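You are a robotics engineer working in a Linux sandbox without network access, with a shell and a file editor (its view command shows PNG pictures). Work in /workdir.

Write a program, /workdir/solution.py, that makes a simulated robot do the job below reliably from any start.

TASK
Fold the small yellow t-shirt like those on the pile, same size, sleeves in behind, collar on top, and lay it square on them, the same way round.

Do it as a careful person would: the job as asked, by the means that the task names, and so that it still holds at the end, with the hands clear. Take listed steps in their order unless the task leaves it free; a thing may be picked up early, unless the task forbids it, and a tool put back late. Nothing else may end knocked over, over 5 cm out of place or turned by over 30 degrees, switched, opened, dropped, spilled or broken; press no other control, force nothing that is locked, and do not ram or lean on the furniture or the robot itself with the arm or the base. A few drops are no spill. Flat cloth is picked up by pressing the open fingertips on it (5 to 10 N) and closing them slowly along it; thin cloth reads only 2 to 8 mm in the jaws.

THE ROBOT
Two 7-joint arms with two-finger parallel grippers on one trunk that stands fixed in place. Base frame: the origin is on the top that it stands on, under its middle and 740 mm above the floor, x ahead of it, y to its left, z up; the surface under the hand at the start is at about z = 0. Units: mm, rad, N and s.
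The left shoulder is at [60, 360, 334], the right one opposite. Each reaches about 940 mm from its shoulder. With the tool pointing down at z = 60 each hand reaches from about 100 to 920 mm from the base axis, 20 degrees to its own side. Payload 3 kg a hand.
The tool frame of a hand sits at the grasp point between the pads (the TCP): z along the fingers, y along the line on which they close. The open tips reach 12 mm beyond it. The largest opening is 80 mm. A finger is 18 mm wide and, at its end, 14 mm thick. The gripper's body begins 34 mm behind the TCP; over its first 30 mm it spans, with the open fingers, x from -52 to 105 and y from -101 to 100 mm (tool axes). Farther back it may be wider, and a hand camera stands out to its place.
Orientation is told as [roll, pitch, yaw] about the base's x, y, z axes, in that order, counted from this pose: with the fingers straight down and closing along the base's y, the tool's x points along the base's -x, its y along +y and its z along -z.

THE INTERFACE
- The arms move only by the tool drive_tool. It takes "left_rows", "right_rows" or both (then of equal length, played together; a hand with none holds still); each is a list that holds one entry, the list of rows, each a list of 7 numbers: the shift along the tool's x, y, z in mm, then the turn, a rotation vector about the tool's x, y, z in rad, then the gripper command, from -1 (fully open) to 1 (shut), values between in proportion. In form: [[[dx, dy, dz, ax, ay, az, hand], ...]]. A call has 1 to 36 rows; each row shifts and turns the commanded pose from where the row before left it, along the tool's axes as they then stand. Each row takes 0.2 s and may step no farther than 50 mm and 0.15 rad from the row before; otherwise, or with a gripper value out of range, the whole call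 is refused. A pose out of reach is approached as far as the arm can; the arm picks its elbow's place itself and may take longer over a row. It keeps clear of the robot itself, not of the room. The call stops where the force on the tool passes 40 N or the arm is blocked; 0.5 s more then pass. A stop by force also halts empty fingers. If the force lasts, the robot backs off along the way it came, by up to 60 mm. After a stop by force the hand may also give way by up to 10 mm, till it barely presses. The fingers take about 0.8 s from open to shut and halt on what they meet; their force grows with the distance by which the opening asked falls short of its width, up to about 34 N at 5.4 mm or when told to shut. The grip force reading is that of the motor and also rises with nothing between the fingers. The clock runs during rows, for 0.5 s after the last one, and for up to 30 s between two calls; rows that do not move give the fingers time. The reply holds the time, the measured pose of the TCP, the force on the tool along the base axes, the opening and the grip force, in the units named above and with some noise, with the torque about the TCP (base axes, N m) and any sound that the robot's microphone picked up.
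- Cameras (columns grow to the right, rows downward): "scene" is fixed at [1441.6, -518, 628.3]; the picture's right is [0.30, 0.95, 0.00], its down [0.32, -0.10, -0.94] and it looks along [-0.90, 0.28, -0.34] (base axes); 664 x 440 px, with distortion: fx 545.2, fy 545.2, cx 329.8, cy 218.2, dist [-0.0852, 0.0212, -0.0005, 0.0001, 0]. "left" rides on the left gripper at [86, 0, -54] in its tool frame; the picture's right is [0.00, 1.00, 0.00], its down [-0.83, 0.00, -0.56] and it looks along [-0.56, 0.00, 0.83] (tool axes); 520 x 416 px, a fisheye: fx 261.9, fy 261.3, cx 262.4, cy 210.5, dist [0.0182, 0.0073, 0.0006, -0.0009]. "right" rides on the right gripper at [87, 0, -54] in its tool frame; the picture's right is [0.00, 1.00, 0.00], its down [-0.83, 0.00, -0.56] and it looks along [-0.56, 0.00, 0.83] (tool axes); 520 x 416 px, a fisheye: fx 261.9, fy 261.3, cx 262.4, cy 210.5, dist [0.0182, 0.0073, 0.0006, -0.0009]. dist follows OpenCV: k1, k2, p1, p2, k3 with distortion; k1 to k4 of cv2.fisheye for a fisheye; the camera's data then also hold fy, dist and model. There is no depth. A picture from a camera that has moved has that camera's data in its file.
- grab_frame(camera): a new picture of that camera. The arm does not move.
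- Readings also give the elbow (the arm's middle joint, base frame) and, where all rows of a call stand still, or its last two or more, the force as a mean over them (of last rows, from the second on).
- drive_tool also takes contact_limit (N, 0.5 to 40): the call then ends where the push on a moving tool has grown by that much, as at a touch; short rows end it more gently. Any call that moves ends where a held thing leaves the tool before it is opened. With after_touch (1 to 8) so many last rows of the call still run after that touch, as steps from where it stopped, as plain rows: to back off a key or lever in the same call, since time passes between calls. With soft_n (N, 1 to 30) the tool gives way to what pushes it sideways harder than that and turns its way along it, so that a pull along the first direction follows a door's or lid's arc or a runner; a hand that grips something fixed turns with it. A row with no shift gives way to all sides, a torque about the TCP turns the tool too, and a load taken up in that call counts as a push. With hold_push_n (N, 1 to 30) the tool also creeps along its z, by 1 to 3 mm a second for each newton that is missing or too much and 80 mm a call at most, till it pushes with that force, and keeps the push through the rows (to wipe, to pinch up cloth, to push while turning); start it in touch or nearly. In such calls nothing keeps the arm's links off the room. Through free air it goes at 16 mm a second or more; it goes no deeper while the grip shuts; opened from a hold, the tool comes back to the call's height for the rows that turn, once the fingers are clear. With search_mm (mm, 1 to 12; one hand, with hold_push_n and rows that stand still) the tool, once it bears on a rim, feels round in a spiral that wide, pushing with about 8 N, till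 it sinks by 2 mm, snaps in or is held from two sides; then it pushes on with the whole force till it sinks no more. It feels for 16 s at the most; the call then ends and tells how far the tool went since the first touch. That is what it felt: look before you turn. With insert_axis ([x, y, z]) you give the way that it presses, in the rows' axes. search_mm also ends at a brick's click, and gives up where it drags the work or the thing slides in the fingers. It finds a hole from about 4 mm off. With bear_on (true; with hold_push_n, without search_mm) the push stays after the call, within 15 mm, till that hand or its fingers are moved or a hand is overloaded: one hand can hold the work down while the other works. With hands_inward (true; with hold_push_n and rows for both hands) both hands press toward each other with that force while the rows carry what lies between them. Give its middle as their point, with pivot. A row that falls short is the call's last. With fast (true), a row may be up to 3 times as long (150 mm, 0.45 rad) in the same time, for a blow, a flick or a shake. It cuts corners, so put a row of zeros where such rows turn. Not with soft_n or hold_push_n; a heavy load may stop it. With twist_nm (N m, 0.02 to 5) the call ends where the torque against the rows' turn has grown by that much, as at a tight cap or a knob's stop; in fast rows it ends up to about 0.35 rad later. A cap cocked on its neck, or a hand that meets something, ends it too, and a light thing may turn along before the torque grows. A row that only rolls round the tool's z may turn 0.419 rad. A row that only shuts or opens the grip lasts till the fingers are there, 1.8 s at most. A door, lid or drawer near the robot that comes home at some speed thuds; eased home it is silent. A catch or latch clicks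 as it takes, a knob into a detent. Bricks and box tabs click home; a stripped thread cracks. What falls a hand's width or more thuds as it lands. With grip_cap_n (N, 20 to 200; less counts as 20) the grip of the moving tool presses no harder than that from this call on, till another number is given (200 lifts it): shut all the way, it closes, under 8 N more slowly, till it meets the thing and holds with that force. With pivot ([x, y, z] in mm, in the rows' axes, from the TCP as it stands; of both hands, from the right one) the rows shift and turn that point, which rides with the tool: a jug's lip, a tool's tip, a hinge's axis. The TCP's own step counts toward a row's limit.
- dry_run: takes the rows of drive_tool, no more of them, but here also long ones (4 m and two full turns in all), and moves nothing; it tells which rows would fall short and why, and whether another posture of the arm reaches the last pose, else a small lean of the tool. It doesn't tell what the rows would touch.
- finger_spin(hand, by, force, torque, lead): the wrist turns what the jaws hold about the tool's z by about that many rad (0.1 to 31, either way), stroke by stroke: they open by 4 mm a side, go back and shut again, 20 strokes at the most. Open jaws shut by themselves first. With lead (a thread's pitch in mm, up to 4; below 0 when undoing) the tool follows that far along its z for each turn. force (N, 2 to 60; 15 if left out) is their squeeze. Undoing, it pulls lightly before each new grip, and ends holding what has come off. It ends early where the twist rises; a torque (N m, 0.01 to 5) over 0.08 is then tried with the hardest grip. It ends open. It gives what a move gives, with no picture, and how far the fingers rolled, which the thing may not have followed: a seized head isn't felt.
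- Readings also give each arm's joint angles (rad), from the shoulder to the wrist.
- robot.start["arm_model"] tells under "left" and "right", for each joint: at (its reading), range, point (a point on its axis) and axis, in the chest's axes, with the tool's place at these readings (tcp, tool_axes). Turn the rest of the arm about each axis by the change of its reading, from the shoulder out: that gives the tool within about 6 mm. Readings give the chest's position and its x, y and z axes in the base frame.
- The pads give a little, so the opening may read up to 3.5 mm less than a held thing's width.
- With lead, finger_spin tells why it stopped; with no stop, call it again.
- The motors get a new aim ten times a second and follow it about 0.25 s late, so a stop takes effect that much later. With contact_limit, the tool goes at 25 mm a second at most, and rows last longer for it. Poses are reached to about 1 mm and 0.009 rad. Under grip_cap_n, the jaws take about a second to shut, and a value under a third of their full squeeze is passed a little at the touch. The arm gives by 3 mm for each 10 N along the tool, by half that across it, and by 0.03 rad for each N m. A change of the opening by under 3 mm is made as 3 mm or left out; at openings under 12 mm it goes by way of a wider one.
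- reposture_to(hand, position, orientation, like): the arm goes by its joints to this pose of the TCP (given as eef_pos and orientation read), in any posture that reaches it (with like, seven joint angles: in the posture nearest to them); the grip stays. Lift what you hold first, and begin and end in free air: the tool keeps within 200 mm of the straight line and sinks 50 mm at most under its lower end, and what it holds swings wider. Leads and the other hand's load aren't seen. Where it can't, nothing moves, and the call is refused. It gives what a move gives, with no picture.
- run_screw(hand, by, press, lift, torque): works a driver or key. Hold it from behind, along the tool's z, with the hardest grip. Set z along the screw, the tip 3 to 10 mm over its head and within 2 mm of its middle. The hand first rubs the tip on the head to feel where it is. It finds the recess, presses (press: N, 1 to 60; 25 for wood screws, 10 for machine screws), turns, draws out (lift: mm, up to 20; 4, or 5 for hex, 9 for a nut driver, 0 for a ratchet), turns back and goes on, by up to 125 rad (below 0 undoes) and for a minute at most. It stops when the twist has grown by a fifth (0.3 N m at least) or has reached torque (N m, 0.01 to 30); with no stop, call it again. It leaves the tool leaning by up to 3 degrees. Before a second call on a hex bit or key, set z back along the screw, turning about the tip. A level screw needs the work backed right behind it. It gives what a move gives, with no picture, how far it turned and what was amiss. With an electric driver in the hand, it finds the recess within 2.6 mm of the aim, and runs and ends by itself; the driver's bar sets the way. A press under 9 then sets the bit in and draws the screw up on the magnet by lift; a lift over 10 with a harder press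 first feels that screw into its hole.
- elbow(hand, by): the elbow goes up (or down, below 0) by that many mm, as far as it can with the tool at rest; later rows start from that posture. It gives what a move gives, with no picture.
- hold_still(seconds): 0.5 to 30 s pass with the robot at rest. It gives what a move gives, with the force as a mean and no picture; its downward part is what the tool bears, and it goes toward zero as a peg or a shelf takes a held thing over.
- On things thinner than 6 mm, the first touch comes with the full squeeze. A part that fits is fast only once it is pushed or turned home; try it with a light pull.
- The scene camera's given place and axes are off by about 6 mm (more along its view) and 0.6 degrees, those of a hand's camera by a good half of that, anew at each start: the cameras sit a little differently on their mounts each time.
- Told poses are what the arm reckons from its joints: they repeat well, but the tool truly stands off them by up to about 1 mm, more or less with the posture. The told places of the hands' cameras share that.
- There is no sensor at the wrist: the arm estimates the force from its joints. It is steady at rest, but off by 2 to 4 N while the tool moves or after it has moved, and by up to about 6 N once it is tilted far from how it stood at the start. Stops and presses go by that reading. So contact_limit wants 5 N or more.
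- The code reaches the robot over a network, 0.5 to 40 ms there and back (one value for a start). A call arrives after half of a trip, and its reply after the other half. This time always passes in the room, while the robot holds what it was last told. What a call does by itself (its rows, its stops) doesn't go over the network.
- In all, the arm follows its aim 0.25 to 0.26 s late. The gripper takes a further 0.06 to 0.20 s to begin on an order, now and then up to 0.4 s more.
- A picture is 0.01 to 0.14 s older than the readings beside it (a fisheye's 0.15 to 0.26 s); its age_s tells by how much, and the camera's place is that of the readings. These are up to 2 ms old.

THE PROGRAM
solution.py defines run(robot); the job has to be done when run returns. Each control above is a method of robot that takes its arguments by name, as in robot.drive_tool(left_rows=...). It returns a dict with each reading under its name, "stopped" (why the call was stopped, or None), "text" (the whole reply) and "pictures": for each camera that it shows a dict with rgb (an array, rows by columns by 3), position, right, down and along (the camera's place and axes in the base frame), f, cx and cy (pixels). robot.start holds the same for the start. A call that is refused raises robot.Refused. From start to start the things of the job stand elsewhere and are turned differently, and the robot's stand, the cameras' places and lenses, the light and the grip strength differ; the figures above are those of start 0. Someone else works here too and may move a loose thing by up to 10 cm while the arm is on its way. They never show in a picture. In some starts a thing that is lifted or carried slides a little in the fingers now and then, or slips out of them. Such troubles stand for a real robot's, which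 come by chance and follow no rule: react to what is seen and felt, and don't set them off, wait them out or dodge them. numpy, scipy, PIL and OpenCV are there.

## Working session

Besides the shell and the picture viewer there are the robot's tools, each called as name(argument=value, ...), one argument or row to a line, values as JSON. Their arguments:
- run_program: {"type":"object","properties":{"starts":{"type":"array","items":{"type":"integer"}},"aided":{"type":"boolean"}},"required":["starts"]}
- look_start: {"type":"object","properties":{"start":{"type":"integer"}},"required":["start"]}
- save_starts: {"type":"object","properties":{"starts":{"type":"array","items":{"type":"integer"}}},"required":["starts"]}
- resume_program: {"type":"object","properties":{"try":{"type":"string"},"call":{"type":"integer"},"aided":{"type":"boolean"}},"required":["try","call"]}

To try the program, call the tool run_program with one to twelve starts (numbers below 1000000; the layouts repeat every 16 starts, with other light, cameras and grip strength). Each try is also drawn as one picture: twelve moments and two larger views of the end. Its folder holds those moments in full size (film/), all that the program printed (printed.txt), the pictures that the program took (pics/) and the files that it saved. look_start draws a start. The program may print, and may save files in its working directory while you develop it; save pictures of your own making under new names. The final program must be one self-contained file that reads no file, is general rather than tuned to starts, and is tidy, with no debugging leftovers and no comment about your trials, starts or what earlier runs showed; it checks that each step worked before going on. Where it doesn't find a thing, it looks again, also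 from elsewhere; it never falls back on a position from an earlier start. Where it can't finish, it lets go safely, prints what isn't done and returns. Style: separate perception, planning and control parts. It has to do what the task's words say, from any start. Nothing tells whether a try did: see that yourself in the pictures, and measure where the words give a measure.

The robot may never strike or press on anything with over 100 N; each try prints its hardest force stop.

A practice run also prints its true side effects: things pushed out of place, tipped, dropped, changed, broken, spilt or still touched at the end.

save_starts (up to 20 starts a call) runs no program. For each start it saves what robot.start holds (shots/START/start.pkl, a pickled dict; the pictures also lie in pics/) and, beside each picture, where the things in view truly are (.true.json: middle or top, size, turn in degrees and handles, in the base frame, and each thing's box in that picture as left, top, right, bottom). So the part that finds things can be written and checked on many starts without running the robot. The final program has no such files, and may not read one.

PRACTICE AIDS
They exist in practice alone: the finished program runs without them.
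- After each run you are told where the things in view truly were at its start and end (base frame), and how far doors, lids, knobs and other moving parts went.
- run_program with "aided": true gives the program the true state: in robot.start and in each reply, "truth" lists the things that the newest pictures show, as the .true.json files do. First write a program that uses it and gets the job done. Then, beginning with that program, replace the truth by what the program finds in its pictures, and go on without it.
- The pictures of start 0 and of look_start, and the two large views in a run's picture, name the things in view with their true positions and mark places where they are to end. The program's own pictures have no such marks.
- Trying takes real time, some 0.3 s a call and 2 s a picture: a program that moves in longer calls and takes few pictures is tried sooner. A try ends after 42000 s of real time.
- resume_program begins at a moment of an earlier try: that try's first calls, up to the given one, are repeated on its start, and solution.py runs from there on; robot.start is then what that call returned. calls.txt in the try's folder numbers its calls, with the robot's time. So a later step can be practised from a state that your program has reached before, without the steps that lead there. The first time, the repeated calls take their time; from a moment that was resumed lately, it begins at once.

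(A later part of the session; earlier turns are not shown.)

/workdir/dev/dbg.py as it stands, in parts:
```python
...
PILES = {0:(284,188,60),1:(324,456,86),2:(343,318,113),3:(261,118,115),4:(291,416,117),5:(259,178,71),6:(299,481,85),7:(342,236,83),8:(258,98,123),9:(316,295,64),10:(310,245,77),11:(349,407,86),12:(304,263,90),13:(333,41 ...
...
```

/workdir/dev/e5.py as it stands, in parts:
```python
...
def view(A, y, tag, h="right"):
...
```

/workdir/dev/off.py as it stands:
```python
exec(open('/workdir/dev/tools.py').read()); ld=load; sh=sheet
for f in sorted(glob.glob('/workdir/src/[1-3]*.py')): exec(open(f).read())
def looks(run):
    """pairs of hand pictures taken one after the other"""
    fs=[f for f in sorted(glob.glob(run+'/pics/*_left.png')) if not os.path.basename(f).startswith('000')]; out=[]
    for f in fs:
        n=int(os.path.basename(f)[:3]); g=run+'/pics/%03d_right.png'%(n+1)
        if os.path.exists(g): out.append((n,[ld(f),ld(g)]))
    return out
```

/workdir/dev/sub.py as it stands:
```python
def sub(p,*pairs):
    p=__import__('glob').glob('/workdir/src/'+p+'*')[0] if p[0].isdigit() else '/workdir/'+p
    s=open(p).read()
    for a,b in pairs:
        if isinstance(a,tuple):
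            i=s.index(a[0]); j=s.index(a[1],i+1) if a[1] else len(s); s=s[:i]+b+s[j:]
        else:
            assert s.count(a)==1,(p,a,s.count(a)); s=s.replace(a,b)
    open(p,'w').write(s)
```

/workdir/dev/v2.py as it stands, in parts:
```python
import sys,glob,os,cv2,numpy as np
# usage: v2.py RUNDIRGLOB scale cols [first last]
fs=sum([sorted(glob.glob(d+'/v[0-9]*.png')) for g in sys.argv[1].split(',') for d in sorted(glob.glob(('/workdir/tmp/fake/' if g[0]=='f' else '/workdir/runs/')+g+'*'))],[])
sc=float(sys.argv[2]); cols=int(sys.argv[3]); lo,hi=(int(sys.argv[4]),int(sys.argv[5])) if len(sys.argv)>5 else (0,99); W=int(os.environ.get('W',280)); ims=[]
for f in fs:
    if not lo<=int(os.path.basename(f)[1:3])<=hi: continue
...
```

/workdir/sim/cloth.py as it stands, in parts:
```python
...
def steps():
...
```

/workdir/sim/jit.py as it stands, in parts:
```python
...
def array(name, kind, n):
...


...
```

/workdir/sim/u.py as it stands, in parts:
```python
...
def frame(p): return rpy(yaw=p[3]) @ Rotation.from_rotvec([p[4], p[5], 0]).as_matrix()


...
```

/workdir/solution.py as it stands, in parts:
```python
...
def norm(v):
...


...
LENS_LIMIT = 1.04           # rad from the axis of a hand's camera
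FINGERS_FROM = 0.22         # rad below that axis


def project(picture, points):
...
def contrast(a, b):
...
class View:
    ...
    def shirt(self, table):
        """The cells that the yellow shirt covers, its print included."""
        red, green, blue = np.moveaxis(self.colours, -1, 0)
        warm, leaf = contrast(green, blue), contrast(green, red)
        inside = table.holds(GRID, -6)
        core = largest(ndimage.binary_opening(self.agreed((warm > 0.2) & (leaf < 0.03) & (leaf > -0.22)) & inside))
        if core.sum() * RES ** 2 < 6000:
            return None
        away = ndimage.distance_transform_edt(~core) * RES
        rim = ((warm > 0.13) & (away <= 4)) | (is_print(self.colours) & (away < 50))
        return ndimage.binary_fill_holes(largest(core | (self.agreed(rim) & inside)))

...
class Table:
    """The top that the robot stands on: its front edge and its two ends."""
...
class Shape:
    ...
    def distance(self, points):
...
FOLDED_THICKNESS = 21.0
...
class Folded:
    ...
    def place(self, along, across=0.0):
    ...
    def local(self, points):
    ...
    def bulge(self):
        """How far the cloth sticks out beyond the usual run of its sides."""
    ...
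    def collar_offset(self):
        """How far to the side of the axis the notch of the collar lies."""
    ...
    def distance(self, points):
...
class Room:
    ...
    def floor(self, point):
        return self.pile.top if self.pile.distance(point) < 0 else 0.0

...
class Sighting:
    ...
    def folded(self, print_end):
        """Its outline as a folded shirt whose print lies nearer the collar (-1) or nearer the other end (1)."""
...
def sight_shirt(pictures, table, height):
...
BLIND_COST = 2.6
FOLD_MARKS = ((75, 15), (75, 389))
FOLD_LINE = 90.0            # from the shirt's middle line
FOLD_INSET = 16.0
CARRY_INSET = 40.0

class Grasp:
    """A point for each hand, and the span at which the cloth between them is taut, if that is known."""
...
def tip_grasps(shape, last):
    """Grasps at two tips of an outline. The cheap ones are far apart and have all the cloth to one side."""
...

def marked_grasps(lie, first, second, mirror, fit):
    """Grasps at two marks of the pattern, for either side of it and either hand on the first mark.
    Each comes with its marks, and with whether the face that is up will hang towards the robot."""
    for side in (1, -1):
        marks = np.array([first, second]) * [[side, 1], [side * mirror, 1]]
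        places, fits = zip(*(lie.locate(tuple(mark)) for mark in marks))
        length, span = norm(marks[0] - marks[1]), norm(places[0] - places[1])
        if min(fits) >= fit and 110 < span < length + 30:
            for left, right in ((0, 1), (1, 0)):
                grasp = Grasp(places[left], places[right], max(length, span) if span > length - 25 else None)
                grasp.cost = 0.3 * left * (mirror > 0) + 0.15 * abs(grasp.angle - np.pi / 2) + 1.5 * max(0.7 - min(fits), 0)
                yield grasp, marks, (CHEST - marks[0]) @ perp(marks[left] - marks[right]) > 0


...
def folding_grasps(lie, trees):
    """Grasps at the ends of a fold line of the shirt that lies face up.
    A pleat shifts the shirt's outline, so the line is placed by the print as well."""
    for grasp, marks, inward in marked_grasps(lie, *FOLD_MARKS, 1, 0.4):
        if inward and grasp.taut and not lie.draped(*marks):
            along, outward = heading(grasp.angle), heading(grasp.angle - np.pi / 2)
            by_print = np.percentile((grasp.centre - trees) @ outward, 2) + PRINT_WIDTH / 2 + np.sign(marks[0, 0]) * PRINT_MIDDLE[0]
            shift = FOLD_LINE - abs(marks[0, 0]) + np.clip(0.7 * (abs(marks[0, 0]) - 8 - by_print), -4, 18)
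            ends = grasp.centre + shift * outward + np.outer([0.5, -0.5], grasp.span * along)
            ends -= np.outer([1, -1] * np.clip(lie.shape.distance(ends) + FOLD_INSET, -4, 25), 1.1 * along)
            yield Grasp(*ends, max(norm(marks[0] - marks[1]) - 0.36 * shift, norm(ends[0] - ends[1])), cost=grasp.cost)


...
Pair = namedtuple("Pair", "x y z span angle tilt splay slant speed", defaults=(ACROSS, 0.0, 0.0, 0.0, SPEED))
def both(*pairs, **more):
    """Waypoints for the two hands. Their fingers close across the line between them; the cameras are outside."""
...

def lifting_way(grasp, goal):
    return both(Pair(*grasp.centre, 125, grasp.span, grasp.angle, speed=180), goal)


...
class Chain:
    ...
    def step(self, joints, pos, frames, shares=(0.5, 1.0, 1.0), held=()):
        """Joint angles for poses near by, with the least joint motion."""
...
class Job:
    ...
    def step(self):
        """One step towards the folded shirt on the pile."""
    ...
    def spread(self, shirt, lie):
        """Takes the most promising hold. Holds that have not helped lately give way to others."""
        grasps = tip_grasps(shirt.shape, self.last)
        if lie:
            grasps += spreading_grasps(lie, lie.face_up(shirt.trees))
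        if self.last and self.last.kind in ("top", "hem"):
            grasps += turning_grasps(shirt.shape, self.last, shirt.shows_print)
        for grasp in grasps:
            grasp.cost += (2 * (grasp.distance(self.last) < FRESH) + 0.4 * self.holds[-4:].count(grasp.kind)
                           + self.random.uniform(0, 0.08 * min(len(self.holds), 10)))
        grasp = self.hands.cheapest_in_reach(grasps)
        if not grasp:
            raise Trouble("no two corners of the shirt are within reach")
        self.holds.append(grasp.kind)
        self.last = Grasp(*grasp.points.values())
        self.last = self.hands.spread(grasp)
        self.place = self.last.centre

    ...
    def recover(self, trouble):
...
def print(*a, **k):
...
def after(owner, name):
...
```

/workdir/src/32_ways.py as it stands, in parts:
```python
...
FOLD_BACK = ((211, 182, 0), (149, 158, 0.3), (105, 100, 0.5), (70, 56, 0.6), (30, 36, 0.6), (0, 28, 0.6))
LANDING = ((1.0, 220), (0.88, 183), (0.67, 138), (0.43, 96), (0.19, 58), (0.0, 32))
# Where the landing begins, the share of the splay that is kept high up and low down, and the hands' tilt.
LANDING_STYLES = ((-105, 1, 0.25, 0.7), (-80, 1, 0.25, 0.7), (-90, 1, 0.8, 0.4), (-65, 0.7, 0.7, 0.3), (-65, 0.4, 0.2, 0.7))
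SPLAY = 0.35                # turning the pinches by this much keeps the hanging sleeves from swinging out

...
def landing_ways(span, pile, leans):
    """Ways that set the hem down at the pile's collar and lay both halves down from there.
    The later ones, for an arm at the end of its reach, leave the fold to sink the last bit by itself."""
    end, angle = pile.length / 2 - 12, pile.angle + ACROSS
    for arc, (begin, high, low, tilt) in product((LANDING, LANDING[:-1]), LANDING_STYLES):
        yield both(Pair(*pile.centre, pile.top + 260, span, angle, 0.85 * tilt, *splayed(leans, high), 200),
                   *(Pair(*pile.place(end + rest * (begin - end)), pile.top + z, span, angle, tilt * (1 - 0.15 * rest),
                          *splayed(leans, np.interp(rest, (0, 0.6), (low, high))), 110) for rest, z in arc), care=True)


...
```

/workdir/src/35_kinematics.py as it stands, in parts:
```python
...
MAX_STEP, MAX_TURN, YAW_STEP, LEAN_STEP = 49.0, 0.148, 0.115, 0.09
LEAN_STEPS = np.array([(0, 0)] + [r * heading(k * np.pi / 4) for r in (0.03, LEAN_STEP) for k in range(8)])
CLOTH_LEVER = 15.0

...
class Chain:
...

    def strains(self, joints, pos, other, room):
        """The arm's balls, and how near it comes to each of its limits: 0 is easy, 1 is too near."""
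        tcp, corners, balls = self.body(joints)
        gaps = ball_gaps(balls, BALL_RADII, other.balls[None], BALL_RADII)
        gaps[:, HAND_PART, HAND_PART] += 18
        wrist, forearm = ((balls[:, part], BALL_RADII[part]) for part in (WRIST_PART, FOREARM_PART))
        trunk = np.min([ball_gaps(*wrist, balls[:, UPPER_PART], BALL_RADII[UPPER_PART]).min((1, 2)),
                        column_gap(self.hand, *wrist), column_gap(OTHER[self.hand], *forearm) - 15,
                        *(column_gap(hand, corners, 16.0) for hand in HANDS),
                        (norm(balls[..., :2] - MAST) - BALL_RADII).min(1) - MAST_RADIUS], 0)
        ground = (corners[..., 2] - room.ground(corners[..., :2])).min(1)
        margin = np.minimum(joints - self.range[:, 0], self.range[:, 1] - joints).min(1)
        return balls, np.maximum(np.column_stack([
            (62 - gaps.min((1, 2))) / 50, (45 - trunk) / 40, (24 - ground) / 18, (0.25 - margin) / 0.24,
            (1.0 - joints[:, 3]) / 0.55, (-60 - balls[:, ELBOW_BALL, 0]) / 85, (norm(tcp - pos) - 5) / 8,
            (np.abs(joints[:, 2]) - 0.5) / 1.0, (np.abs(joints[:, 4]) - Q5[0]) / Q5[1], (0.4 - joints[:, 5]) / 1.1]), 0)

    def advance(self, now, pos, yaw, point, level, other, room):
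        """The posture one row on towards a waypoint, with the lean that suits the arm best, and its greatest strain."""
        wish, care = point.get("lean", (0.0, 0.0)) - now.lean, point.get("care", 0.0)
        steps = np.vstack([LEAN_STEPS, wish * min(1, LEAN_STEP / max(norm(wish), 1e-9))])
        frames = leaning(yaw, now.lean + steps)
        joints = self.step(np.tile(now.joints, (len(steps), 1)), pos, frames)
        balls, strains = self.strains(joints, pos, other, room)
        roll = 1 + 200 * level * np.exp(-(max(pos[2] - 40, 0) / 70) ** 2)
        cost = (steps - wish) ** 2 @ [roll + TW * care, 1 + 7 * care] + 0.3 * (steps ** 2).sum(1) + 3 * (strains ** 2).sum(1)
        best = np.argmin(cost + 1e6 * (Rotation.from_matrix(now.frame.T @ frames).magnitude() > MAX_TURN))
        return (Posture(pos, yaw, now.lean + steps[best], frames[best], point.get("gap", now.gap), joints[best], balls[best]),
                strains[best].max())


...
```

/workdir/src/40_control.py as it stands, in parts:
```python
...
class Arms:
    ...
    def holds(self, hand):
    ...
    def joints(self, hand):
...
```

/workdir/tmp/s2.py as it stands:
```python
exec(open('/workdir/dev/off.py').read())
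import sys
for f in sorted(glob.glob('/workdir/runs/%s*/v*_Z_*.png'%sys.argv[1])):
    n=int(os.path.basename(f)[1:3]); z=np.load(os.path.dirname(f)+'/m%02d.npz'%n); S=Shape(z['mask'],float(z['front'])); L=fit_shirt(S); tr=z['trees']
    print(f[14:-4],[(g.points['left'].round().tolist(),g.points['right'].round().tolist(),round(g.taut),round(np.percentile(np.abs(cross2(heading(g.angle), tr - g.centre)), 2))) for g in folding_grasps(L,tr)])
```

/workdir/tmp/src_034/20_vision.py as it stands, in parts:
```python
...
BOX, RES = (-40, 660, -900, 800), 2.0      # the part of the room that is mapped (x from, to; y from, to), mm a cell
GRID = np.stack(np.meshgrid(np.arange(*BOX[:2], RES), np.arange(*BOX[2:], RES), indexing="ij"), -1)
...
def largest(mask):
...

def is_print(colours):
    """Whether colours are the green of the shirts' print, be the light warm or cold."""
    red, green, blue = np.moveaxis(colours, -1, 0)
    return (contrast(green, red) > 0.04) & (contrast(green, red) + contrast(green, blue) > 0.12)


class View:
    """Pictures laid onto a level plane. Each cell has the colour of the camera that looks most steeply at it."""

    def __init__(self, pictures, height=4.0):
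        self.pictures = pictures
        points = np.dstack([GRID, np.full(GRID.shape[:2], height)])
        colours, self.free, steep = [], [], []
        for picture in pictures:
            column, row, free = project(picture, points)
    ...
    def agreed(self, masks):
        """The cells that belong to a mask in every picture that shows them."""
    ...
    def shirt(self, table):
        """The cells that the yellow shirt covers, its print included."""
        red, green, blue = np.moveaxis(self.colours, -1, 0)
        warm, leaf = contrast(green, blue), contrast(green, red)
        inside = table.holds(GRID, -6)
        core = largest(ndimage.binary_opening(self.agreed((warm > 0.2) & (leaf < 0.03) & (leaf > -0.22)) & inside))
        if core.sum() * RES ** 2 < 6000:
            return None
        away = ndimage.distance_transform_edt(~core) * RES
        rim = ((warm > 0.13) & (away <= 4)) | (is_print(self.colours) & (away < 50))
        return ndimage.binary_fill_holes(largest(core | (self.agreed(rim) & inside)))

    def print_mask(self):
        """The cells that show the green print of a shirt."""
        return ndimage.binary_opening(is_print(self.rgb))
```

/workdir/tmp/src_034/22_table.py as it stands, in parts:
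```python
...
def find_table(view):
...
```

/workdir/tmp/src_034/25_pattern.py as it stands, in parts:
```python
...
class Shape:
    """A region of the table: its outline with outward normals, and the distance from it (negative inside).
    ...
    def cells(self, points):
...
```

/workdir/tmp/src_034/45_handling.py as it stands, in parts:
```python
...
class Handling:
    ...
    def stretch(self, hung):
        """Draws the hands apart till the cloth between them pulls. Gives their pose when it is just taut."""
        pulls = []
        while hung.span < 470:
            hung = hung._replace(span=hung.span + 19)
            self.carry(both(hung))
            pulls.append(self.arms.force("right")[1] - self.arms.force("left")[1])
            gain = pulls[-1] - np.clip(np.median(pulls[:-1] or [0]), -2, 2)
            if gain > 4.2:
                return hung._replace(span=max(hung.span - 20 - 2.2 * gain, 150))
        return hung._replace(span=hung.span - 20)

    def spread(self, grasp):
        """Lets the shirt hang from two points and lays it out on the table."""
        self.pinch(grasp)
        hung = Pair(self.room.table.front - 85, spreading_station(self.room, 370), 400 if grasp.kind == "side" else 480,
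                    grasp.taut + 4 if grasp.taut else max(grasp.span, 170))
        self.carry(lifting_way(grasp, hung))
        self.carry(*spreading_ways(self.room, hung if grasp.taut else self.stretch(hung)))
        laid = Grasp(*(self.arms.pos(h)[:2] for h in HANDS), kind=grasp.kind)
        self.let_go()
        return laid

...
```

```bash
cd /workdir && python3 - <<'E'
exec(open('dev/sub.py').read())
sub('35',('(np.abs(joints[:, 4]) - Q5[0]) / Q5[1], ','(np.abs(joints[:, 4]) - 1.0 - 0.65 * care) / (1.2 - 0.2 * care),\n            '),
('def strains(self, joints, pos, other, room):','def strains(self, joints, pos, other, room, care=False):'),('self.strains(joints, pos, other, room)','self.strains(joints, pos, other, room, care)'),
('roll + TW * care','roll + care'),
('''        best = np.argmin(cost + 1e6 * (Rotation.from_matrix(now.frame.T @ frames).magnitude() > MAX_TURN))
''','''        cost += 1e3 * np.maximum(np.abs(now.lean[0] + steps[:, 0]) - MAX_TILT, 0)
        best = np.argmin(cost + 1e6 * (Rotation.from_matrix(now.frame.T @ frames).magnitude() > MAX_TURN))
'''),('CLOTH_LEVER = 15.0','MAX_TILT = 1.4\nCLOTH_LEVER = 15.0'))
sub('32',('(0.19, 58)','(0.15, 53)'),('((-105, 1, 0.25, 0.7), (-80, 1, 0.25, 0.7), (-90, 1, 0.8, 0.4), (-65, 0.7, 0.7, 0.3), (-65, 0.4, 0.2, 0.7))','((-113, 1, 0.25, 0.7), (-88, 1, 0.25, 0.7), (-96, 1, 0.8, 0.4), (-70, 0.7, 0.7, 0.3), (-73, 0.4, 0.2, 0.7))'),
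('SPLAY = 0.35 ','SPLAY = 0.4  '),('pile.length / 2 - 12','pile.length / 2 - 22'))
E
python3 tmp/k8.py pass | sed 's/  */ /g' | grep "^3\|^8\|^15\|^9"; python3 tmp/s.py 034; cat dev/x2.py; for r in 9 35 40 45; do grep "^LOOK" runs/034_start$r/log.txt | tail -1; grep "let go" runs/034_start$r/log.txt | tail -2 | head -1| cut -c1-40; done
```

```text
3 3,6 s1,1,6 st0 tw -1,4 tilt 14,6 end 7,6 l-limit@15/34 8,1 s5,5,8 st0 tw -4,4 tilt 14,6 end 7,4 l-limit@16/40 
8 3,6 s2,1,8 st0 tw -2,4 tilt 14,6 end 8,6 l-ground@26/35 7,1 s7,5,8 st1 tw -4,4 tilt 14,6 end 7,3 l-limit@16/36 
9 2,8 s2,4,6 st0 tw 4,0 tilt 6,11 end 7,6 r-q5@15/32 8,2 s5,3,5 st0 tw 4,3 tilt 6,11 end 7,7 r-q5@11/27 
15 1,8 s6,7,9 st7 tw 4,-1 tilt 4,9 end 4,2 r-trunk@12/28 8,1 s6,9,8 st7 tw 4,5 tilt 4,9 end 4,2 r-trunk@10/27 
034:32 13 479 P before: area 1244 edge 36 neck 101 | w [158 158 162 156] print(77,-3): far 74 near 83 collar: 83 74 farx -37 flaw 0.38
034:33 7 649 Q before: area 2648 edge 58 neck 80 | w [164 152 160 164] print(72,-1): far 89 near 62 collar: 89 74 farx -47 flaw 1.20
034:33 15 527 P before: area 1996 edge 54 neck 89 | w [160 158 164 162] print(76,-3): far 83 near 74 collar: 78 81 farx -40 flaw 0.79
034:34 3 690 P before: area 2092 edge 39 neck 98 | w [162 158 162 160] print(75,-2): far 81 near 76 collar: 93 68 farx -38 flaw 0.81
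034:35 6 516 P before: area 504 edge 36 neck 93 | w [180 178 178 174] print(76,-4): far 80 near 97 collar: 89 90 farx -34 flaw 0.95
034:36 6 494 Q before: area 3020 edge 45 neck 88 | w [166 172 172 172] print(79,-1): far 88 near 82 collar: 79 87 farx -37 flaw 0.58
034:38 5 680 P before: area 2288 edge 38 neck 84 | w [160 162 170 170] print(73,-2): far 68 near 92 collar: 68 91 farx -44 flaw 1.00
034:38 9 703 P before: area 2244 edge 39 neck 89 | w [166 168 168 168] print(74,-2): far 70 near 96 collar: 78 87 farx -45 flaw 0.53
034:40 9 443 Q before: area 1904 edge 54 neck 81 | w [164 168 174 172] print(76,-3): far 88 near 79 collar: 93 70 farx -38 flaw 0.67
034:44 5 784 P before: area 940 edge 38 neck 90 | w [158 160 166 160] print(75,-1): far 72 near 87 collar: 78 79 farx -36 flaw 0.42
034:45 3 724 P before: area 2460 edge 38 neck 97 | w [162 158 158 156] print(76,-2): far 82 near 75 collar: 96 65 farx -35 flaw 0.87
034:46 6 660 P before: area 3336 edge 39 neck 90 | w [164 166 166 168] print(80,-3): far 84 near 81 collar: 81 82 farx -34 flaw 0.58
034:47 4 671 P before: area 2824 edge 38 neck 89 | w [160 156 158 160] print(76,-2): far 74 near 81 collar: 78 81 farx -43 flaw 0.61
034:9 6 814 P before: area 2856 edge 36 neck 99 | w [164 166 164 162] print(78,-2): far 74 near 91 collar: 90 73 farx -38 flaw 0.40

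MAX_STACKINGS, MAX_STEPS = 1, 1


@after(Job, "survey")
def _(r, J): J.sides_folded, J.foldings = True, 9


def setup():
    global SPLAY, CARRY_INSET, ALONG, CARRY_GAP, FOUR_PLIES
    FOUR_PLIES = 4.4
    P = CARRY_INSET, ALONG, CARRY_GAP, SPLAY = [(52, -10, 70, .0), (52, -10, 70, .3), (42, 3, 56, .4)][(int(RUN) - 29) % 3]
    print("size", P)
LOOK 7 #94 t=203.1 real=3289
   let go #80 t=180.3 real=3240 l: [474,
LOOK 7 #115 t=222.4 real=2869
   let go #79 t=180.7 real=2812 l: [472,
LOOK 10 #171 t=331.8 real=4427
   let go #135 t=286.6 real=4375 l: [474
LOOK 4 #52 t=103.8 real=1513
   let go #40 t=85.8 real=1462 l: [472, 
```

```bash
cd /workdir && python3 - <<'E'
exec(open('dev/sub.py').read())
sub('20',('''        warm, leaf = contrast(green, blue), contrast(green, red)
''','''        warm, leaf = contrast(green, blue) * np.interp(red, *BLEACHING), contrast(green, red)
'''),('FINGERS_FROM = 0.22         # rad below that axis\n','FINGERS_FROM = 0.22         # rad below that axis\nBLEACHING = ((232, 254), (1.0, 2.2))        # makes up for the colour that yellow loses in too much light\n'))
sub('30',(('            shift = FOLD_LINE','            ends -= '),'''            error = np.clip(abs(marks[0, 0]) - 8 - by_print, -8, 24)
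            hem_first = (lie.spread(marks[0]) - grasp.centre) @ along > 0
            shifts = FOLD_LINE - abs(marks[0, 0]) + error * np.array([1.0, 0.25] if hem_first else [0.25, 1.0])
            ends = grasp.centre + np.outer(shifts, outward) + np.outer([0.5, -0.5], grasp.span * along)
'''),('norm(marks[0] - marks[1]) - 0.36 * shift,','FOLD_LENGTH,'),
("FOLD_LINE = 90.0            # from the shirt's middle line\nFOLD_INSET = 16.0\n","FOLD_LINE = 90.0            # from the shirt's middle line\nFOLD_LENGTH, FOLD_INSET = 369.0, 16.0\n"),
('def marked_grasps','''def unstacking_grasps(shape, pile):
    """Grasps that take the shirt back off the pile, by its collar's end if possible."""
    points = [pile.place(along, across) for along in (-75, 0, 75) for across in (-62, 62)]
    return [Grasp(left, right, cost=BLIND_COST - 1 + pile.local((left + right) / 2)[0] / 150)
            for left, right in permutations([point for point in points if shape.distance(point) < -12], 2)
            if norm(left - right) >= 110]


def marked_grasps'''))
sub('27',('return self.pile.top if self.pile','return self.pile.top + FOLDED_THICKNESS if self.pile'))
sub('32',('''def lifting_way(grasp, goal):
    return both(Pair(*grasp.centre, 125, grasp.span''','''def lifting_way(grasp, room, goal):
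    return both(Pair(*grasp.centre, 360 if room.floor(grasp.centre) else 125, grasp.span'''))
s=open('src/45_handling.py').read().replace('lifting_way(grasp, hung)','lifting_way(grasp, self.room, hung)'); open('src/45_handling.py','w').write(s)
sub('45',('else max(grasp.span, 170))','else grasp.span)'),('2.2 * gain, 150)','2.2 * gain, 110)'))
sub('50',('tip_grasps(shirt.shape, self.last)','tip_grasps(shirt.shape, self.last) + unstacking_grasps(shirt.shape, self.room.pile)'))
open('dev/x2.py','w').write('''
MAX_STACKINGS, MAX_STEPS = 1, 1


@after(Job, "survey")
def _(r, J): J.sides_folded, J.foldings = True, 9


@after(Job, "work")
def _(r, J):
    for k in range(EXTRA):
        try:
            J.step()
        except Trouble as t:
            J.recover(t)


EXTRA = 0
''')
E
python3 - <<'E'
exec(open('/workdir/dev/off.py').read())
p=ld(sorted(glob.glob('/workdir/runs/034_start9/pics/*_left.png'))[-1]); T=Table(514,-800,690)
s=sight_shirt([p],T,52); f=s.folded(1); print(f.length,f.width,f.fill,f.bulge(),f.collar_offset())
c=s.view.rgb[s.shape.mask]; print(np.percentile(c,[50,90,99],axis=0).round())
E
python3 tmp/s2.py 034 | cut -c1-100; bash dev/b.sh dev/x2.py; echo "EXTRA=2" >> solution.py
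```

```text
236.58153054049706 171.54235669442585 0.5433701470973895 6.829085889396623 -8.0
[[218. 213. 123.]
 [229. 228. 150.]
 [233. 231. 160.]]
034_start32/v13_Z_479 [([353.0, -177.0], [328.0, -530.0], 369, 33)]
034_start33/v07_Z_649 [([385.0, 213.0], [387.0, -155.0], 369, 58)]
034_start33/v15_Z_527 [([390.0, 174.0], [383.0, -213.0], 387, 54)]
034_start34/v03_Z_690 [([361.0, 172.0], [392.0, -194.0], 369, 39)]
034_start35/v06_Z_516 [([395.0, -159.0], [315.0, -539.0], 389, 34)]
034_start36/v06_Z_494 [([116.0, 56.0], [474.0, 89.0], 369, 45)]
034_start38/v05_Z_680 [([321.0, 233.0], [419.0, -124.0], 370, 39)]
034_start38/v09_Z_703 [([338.0, 189.0], [335.0, -186.0], 375, 38)]
034_start40/v09_Z_443 [([434.0, -184.0], [372.0, -534.0], 369, 53)]
034_start44/v05_Z_784 [([390.0, -162.0], [342.0, -537.0], 378, 38)]
034_start45/v03_Z_724 [([389.0, 182.0], [386.0, -181.0], 369, 37)]
034_start46/v06_Z_660 [([395.0, -156.0], [374.0, -529.0], 374, 39)]
034_start47/v04_Z_671 [([239.0, -185.0], [169.0, 181.0], 373, 58), ([331.0, 221.0], [409.0, -140.0],
034_start9/v06_Z_814 [([390.0, -151.0], [379.0, -515.0], 369, 33)]
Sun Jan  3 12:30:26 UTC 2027
```

resume_program(
  try="034_start45",
  call=41,
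  aided=true,
)

```text
start 45: the program ran to its end; ended at 217 s after 61 calls; force stops 0; side effects: none; picture: runs/035_start45/film.png
truly, at the start (base frame, mm): small yellow t-shirt middle [274.0, 73.0, 22.0], its own corners (two of the hem, then the upper outer ends) [[327.0, 89.0, 3.0], [269.0, 68.0, 2.0], [250.0, 139.0, 1.0], [301.0, -47.0, 2.0]], the middle of its top edge [223.0, 45.0, 2.0], 22% lying open; folded white t-shirt middle [333.0, 419.0, 31.0], turned 66.0 degrees; folded red t-shirt middle [328.0, 425.0, 10.0], turned 64.0 degrees
truly, at the end (base frame, mm): small yellow t-shirt middle [325.0, 10.0, 6.0], its own corners (two of the hem, then the upper outer ends) [[162.0, -81.0, 9.0], [163.0, 92.0, 16.0], [460.0, 69.0, 6.0], [449.0, -14.0, 11.0]], the middle of its top edge [518.0, 10.0, 2.0], 67% lying open; folded white t-shirt middle [333.0, 419.0, 31.0], turned 66.0 degrees; folded red t-shirt middle [328.0, 425.0, 10.0], turned 64.0 degrees
Not done: the shirt does not lie folded on the pile real 1611
```

resume_program(
  try="034_start35",
  call=80,
  aided=true,
)

```text
start 35: the program ran to its end; ended at 334 s after 78 calls; force stops 0; side effects: none; picture: runs/036_start35/film.png
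truly, at the start (base frame, mm): small yellow t-shirt middle [318.0, -200.0, 22.0], its own corners (two of the hem, then the upper outer ends) [[361.0, -164.0, 3.0], [315.0, -206.0, 2.0], [271.0, -148.0, 1.0], [389.0, -300.0, 2.0]], the middle of its top edge [282.0, -245.0, 2.0], 22% lying open; folded white t-shirt middle [261.0, 118.0, 31.0], turned 115.0 degrees
truly, at the end (base frame, mm): small yellow t-shirt middle [424.0, -214.0, -3.0], its own corners (two of the hem, then the upper outer ends) [[279.0, -286.0, 16.0], [268.0, -150.0, 24.0], [532.0, -18.0, -19.0], [541.0, -273.0, 0.0]], the middle of its top edge [567.0, -236.0, -98.0], 50% lying open; folded white t-shirt middle [261.0, 118.0, 31.0], turned 115.0 degrees; folded red t-shirt middle [249.0, 122.0, 10.0], turned 113.0 degrees
Not done: the shirt does not lie folded on the pile real 2336
```

```bash
cd /workdir; python3 dev/lg.py 035,036 | sed 's/size //g' | cut -c1-900; python3 dev/v2.py 035,036 1.0 4
```

```text
035:45  {pile [331 418.] -22.3 221.0 184.0 42 true (333, 419, 66)} STRIP print 0.82 443 165 [160 156 160 158 156] collar 8 print [-36  5] at [398 -34] 91 1:U 6.6/7.5 {leans [0.09 0.03] [-0.7 -0.79]} FINAL is not 0.99 {225 x 184 widths [178 185 182 173 167 161.] fill 0.841 bulge 5 collar 7 turn 3.3 from [-118 -102.] to [110 83.]} {true c [104, -72] [98, 77] [-108, 60] [-72, -99] H [-85, -53] [-74, 0] [-52, -43] [-47, 22] N [-92, 0] top 91} 3:tips(2.9) 2.6/4.8 2.9 4:tips(3.0) 5.9/3.1 => Not done: t=192.1
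036:35  {pile [263 117.] 26.3 220.0 182.0 40 true (261, 118, 115)} STRIP width 0.94 445 183 [180 176 180 178 174] collar -2 print [-35 -11] at [ 391 -234] 89 1:U 8.5/5.5 {leans [ 0.45 -0.7 ] [-0.6 -0.85]} FINAL is 0.67 {222 x 198 widths [198 198 197 192 184 176.] fill 0.911 bulge 2 collar -2 turn -1.6 from [-112 -98.] to [112 100.]} {true c [-86, -94] [99, -90] [107, 78] [-83, 95] H [-87, -57] [-77, 7] [-30, -16] [-13, 27] N [-97, 2] top 78} 3:tips(2.6) 5.3/5.9 4:tips(3.0) 4.2/5.3 => Not done: t=306.7
```

View /workdir/tmp/a.png

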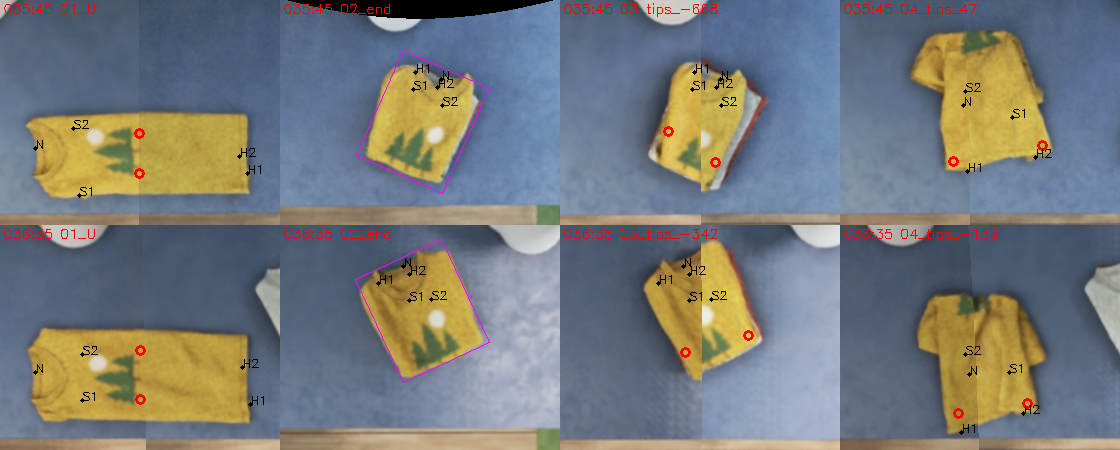

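```bash
cd /workdir && python3 - <<'E'
exec(open('/workdir/dev/off.py').read())
p=ld(sorted(glob.glob('/workdir/runs/034_start9/pics/*_left.png'))[-1]); T=Table(514,-800,690)
s=sight_shirt([p],T,52); v=s.view
for x in (250,280,310,340,370):
    print(x,*[v.rgb[s.shape.cells(np.array([x,y]))].astype(int) for y in (190,220,250,280,310,340,380)])
im=v.rgb.astype(np.uint8).copy(); cv2.drawContours(im,cv2.findContours(s.shape.mask.astype(np.uint8),0,1)[0],-1,(255,0,0),1)
cv2.imwrite('/workdir/tmp/a.png',cv2.resize(im[90:270,500:690,::-1],None,fx=2,fy=2))
E
```

```text
250 [ 73  92 121] [220 215 120] [223 220 135] [215 210 123] [213 208 128] [203 196 128] [212 209 138]
280 [200 186 109] [232 230 160] [229 227 145] [217 211 112] [217 212 120] [217 212 121] [227 226 146]
310 [231 229 149] [234 233 171] [227 224 135] [220 214 115] [224 220 131] [230 228 151] [231 233 190]
340 [233 231 161] [232 231 162] [219 213 115] [210 203 119] [239 244 224] [229 228 152] [160 154 180]
370 [229 229 155] [132 178 137] [ 97 129  92] [224 221 131] [234 236 189] [226 223 134] [131 166 214]
```

View /workdir/tmp/a.png

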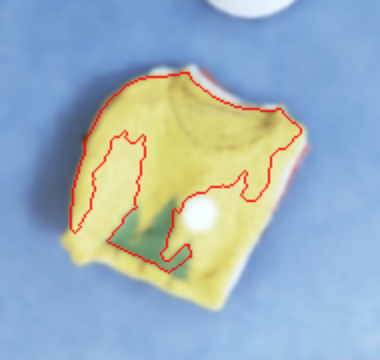

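```bash
cd /workdir && python3 - <<'E'
exec(open('dev/sub.py').read())
sub('20',(('def is_print','class View'),'''def is_dyed(colours):
    """Whether colours are the yellow of the shirt or the green of its print, be the light warm or cold."""
    red, green, blue = np.moveaxis(colours, -1, 0)
    return (contrast(green, red) + contrast(green, blue)) * np.interp(green, *BLEACHING) > 0.125


def is_print(colours):
    return is_dyed(colours) & (contrast(colours[..., 1], colours[..., 0]) > 0.04)


'''),('((232, 254), (1.0, 2.2))','((210, 240), (1.0, 1.4))'),
(('        red, green, blue = np.moveaxis(self.colours','    def print_mask'),'''        cloth = self.agreed(is_dyed(self.colours)) & table.holds(GRID, -6)
        core = largest(ndimage.binary_opening(cloth & ~is_print(self.rgb)))
        if core.sum() * RES ** 2 < 6000:
            return None
        return ndimage.binary_fill_holes(largest(cloth & (ndimage.distance_transform_edt(~core) * RES < 50)))

'''))
E
cat > tmp/cmp.py <<'E'
exec(open('/workdir/dev/off.py').read())
New=View; g={**globals()}; exec(open('/workdir/tmp/src_034/20_vision.py').read(),g); Old=g['View']
for d in sorted(glob.glob('/workdir/runs/034*')+glob.glob('/workdir/runs/025*')):
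    L=looks(d); T=find_table(View(L[0][1])); o=[]
    for n,P in L[:12:2]:
        v=New(P); a=v.shirt(T); b=Old.shirt(v,T)
        if a is None or b is None: o.append('N%d%d'%(a is None,b is None)); continue
        o.append('%.1f/%d/%d'%((int(a.sum())-int(b.sum()))*4/(len(Shape(a).edge)*7),2*ndimage.distance_transform_edt(~b)[a].max(),2*ndimage.distance_transform_edt(~a)[b].max()))
    print(d[-11:],*o)
E
python3 tmp/cmp.py
```

```text
/025_start1 -1.1/0/2 -0.9/0/2 -0.5/2/2 -0.6/4/2 -0.9/0/2 -0.6/0/4
025_start10 -1.5/5/4 -1.4/0/4 -1.2/0/4 -1.1/2/6
025_start11 -1.1/0/2 -0.7/0/2 -0.6/6/2 -0.4/0/2
025_start13 -0.6/4/2 -0.6/2/2 -0.3/2/2 -0.1/12/2 -0.1/5/2
025_start15 -1.1/5/4 -0.6/8/2 -0.8/0/2 -1.0/0/4 -0.6/2/2 -0.6/8/2
/025_start2 -0.9/4/2 -0.8/0/2 -0.7/0/2 -0.6/2/2 -0.6/2/2 -0.6/6/2
/025_start3 -1.0/2/4 -0.7/2/2 -0.5/2/2 -0.2/15/2 0.0/20/2 -0.6/2/2
/025_start5 -0.6/8/2 -0.6/2/2 -0.5/8/2 -0.4/7/2 -0.4/26/19
/025_start6 -1.5/6/4 -1.4/4/4 -1.1/2/2 -1.1/0/2
/025_start7 -1.1/8/2 -0.8/0/2 -0.3/6/2 -0.9/8/4
/025_start8 -1.3/5/4 -0.9/2/2 -0.7/2/2 -0.7/0/2 -0.7/4/6
/025_start9 3.0/26/2
034_start32 -0.9/7/2 -1.0/2/2 -1.2/0/4 -0.9/0/2 -1.0/0/4 -1.0/0/4
034_start33 -1.4/5/4 -1.3/0/2 -1.8/0/4 -1.4/2/4 -1.2/0/4 -1.1/0/2
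034_start34 -1.9/5/4 -1.8/0/4 -1.5/2/2
034_start35 -1.5/0/2 -1.4/0/4 -1.3/6/2 -1.4/7/4 -1.4/2/7
034_start36 -0.6/6/2 -0.4/2/2 -0.4/2/2 0.0/2/2 -0.4/4/2
034_start38 -1.7/0/4 -1.4/2/2 -1.3/0/4 -0.8/0/2 -0.9/0/2 -0.7/2/2
034_start40 -1.9/0/4 -1.5/0/2 -1.7/0/4 -1.7/2/4 -1.4/0/4 -1.4/0/4
034_start44 -1.0/4/4 -1.1/0/2 -0.7/4/2 -0.7/0/2
034_start45 -1.0/4/2 -1.0/2/2 -0.8/4/2
034_start46 -1.5/7/5 -1.2/0/4 -1.2/0/4 -1.1/2/4 -0.6/2/2
034_start47 -0.7/2/2 -0.6/2/2 -0.2/4/2 6.9/62/2
/034_start9 2.9/25/2 1.4/12/2 0.7/14/2 -0.5/8/2 5.1/26/7
```

```bash
cd /workdir && cat > tmp/cmp2.py <<'E'
exec(open('/workdir/dev/off.py').read())
New=View; g={**globals()}; exec(open('/workdir/tmp/src_034/20_vision.py').read(),g); Old=g['View']; ims=[]
for d,k in (('034_start47',6),('034_start9',0),('034_start9',8),('025_start5',8),('025_start3',8)):
    L=looks('/workdir/runs/'+d); T=find_table(View(L[0][1])); v=New(L[k][1]); a=v.shirt(T); b=Old.shirt(v,T); im=v.rgb.astype(np.uint8).copy()
    for m,c in ((b,(0,0,0)),(a,(255,0,0))): cv2.drawContours(im,cv2.findContours(m.astype(np.uint8),0,1)[0],-1,c,1)
    y=int(np.clip(np.argwhere(a)[:,1].mean(),120,730)); ims.append(im[60:300,y-120:y+120,::-1])
cv2.imwrite('/workdir/tmp/a.png',np.hstack(ims))
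E
python3 tmp/cmp2.py
```

```text
(no output)
```

View /workdir/tmp/a.png

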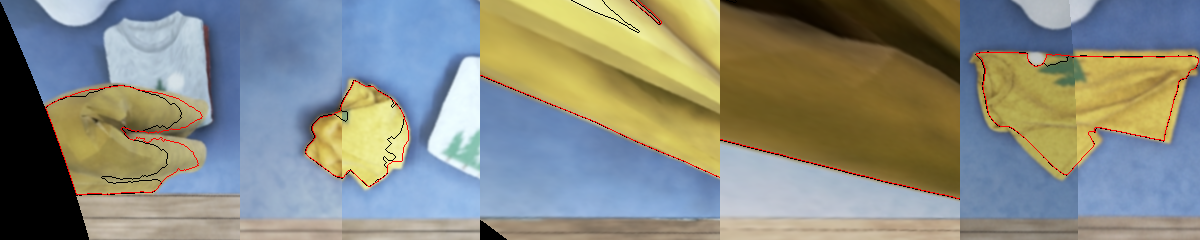

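```bash
cd /workdir && ls runs/034_start34/film | tail -4; python3 - <<'E'
exec(open('/workdir/dev/off.py').read())
exec([l for l in open('/workdir/dev/dbg.py') if l.startswith('PILES')][0])
import json
ims=[]
for r in ('034_start34','034_start47','034_start45','034_start44','034_start38','034_start33'):
    f=sorted(glob.glob('/workdir/runs/%s/film/*'%r))[-1]; im=cv2.imread(f); p=ld('/workdir/runs/%s/pics/000_scene.png'%r)
    c=PILES[int(r.split('start')[1])%16]; ray=np.array([c[0],c[1],50])-p['position']; x,y,z=(ray@np.asarray(p[a]) for a in ('right','down','along')); s=im.shape[1]/664
    u,v=int(s*(x/z*p['f']+p['cx'])),int(s*(y/z*p['f']+p['cy'])); w=int(75*s)
    ims.append(cv2.resize(im[v-w//2:v+w//2,u-w:u+w],(400,200),interpolation=cv2.INTER_CUBIC))
print(im.shape)
cv2.imwrite('/workdir/tmp/a.png',np.vstack([np.hstack(ims[:3]),np.hstack(ims[3:])]))
E
```

```text
08_119s.png
09_128s.png
10_135s.png
11_144s.png
(400, 640, 3)
```

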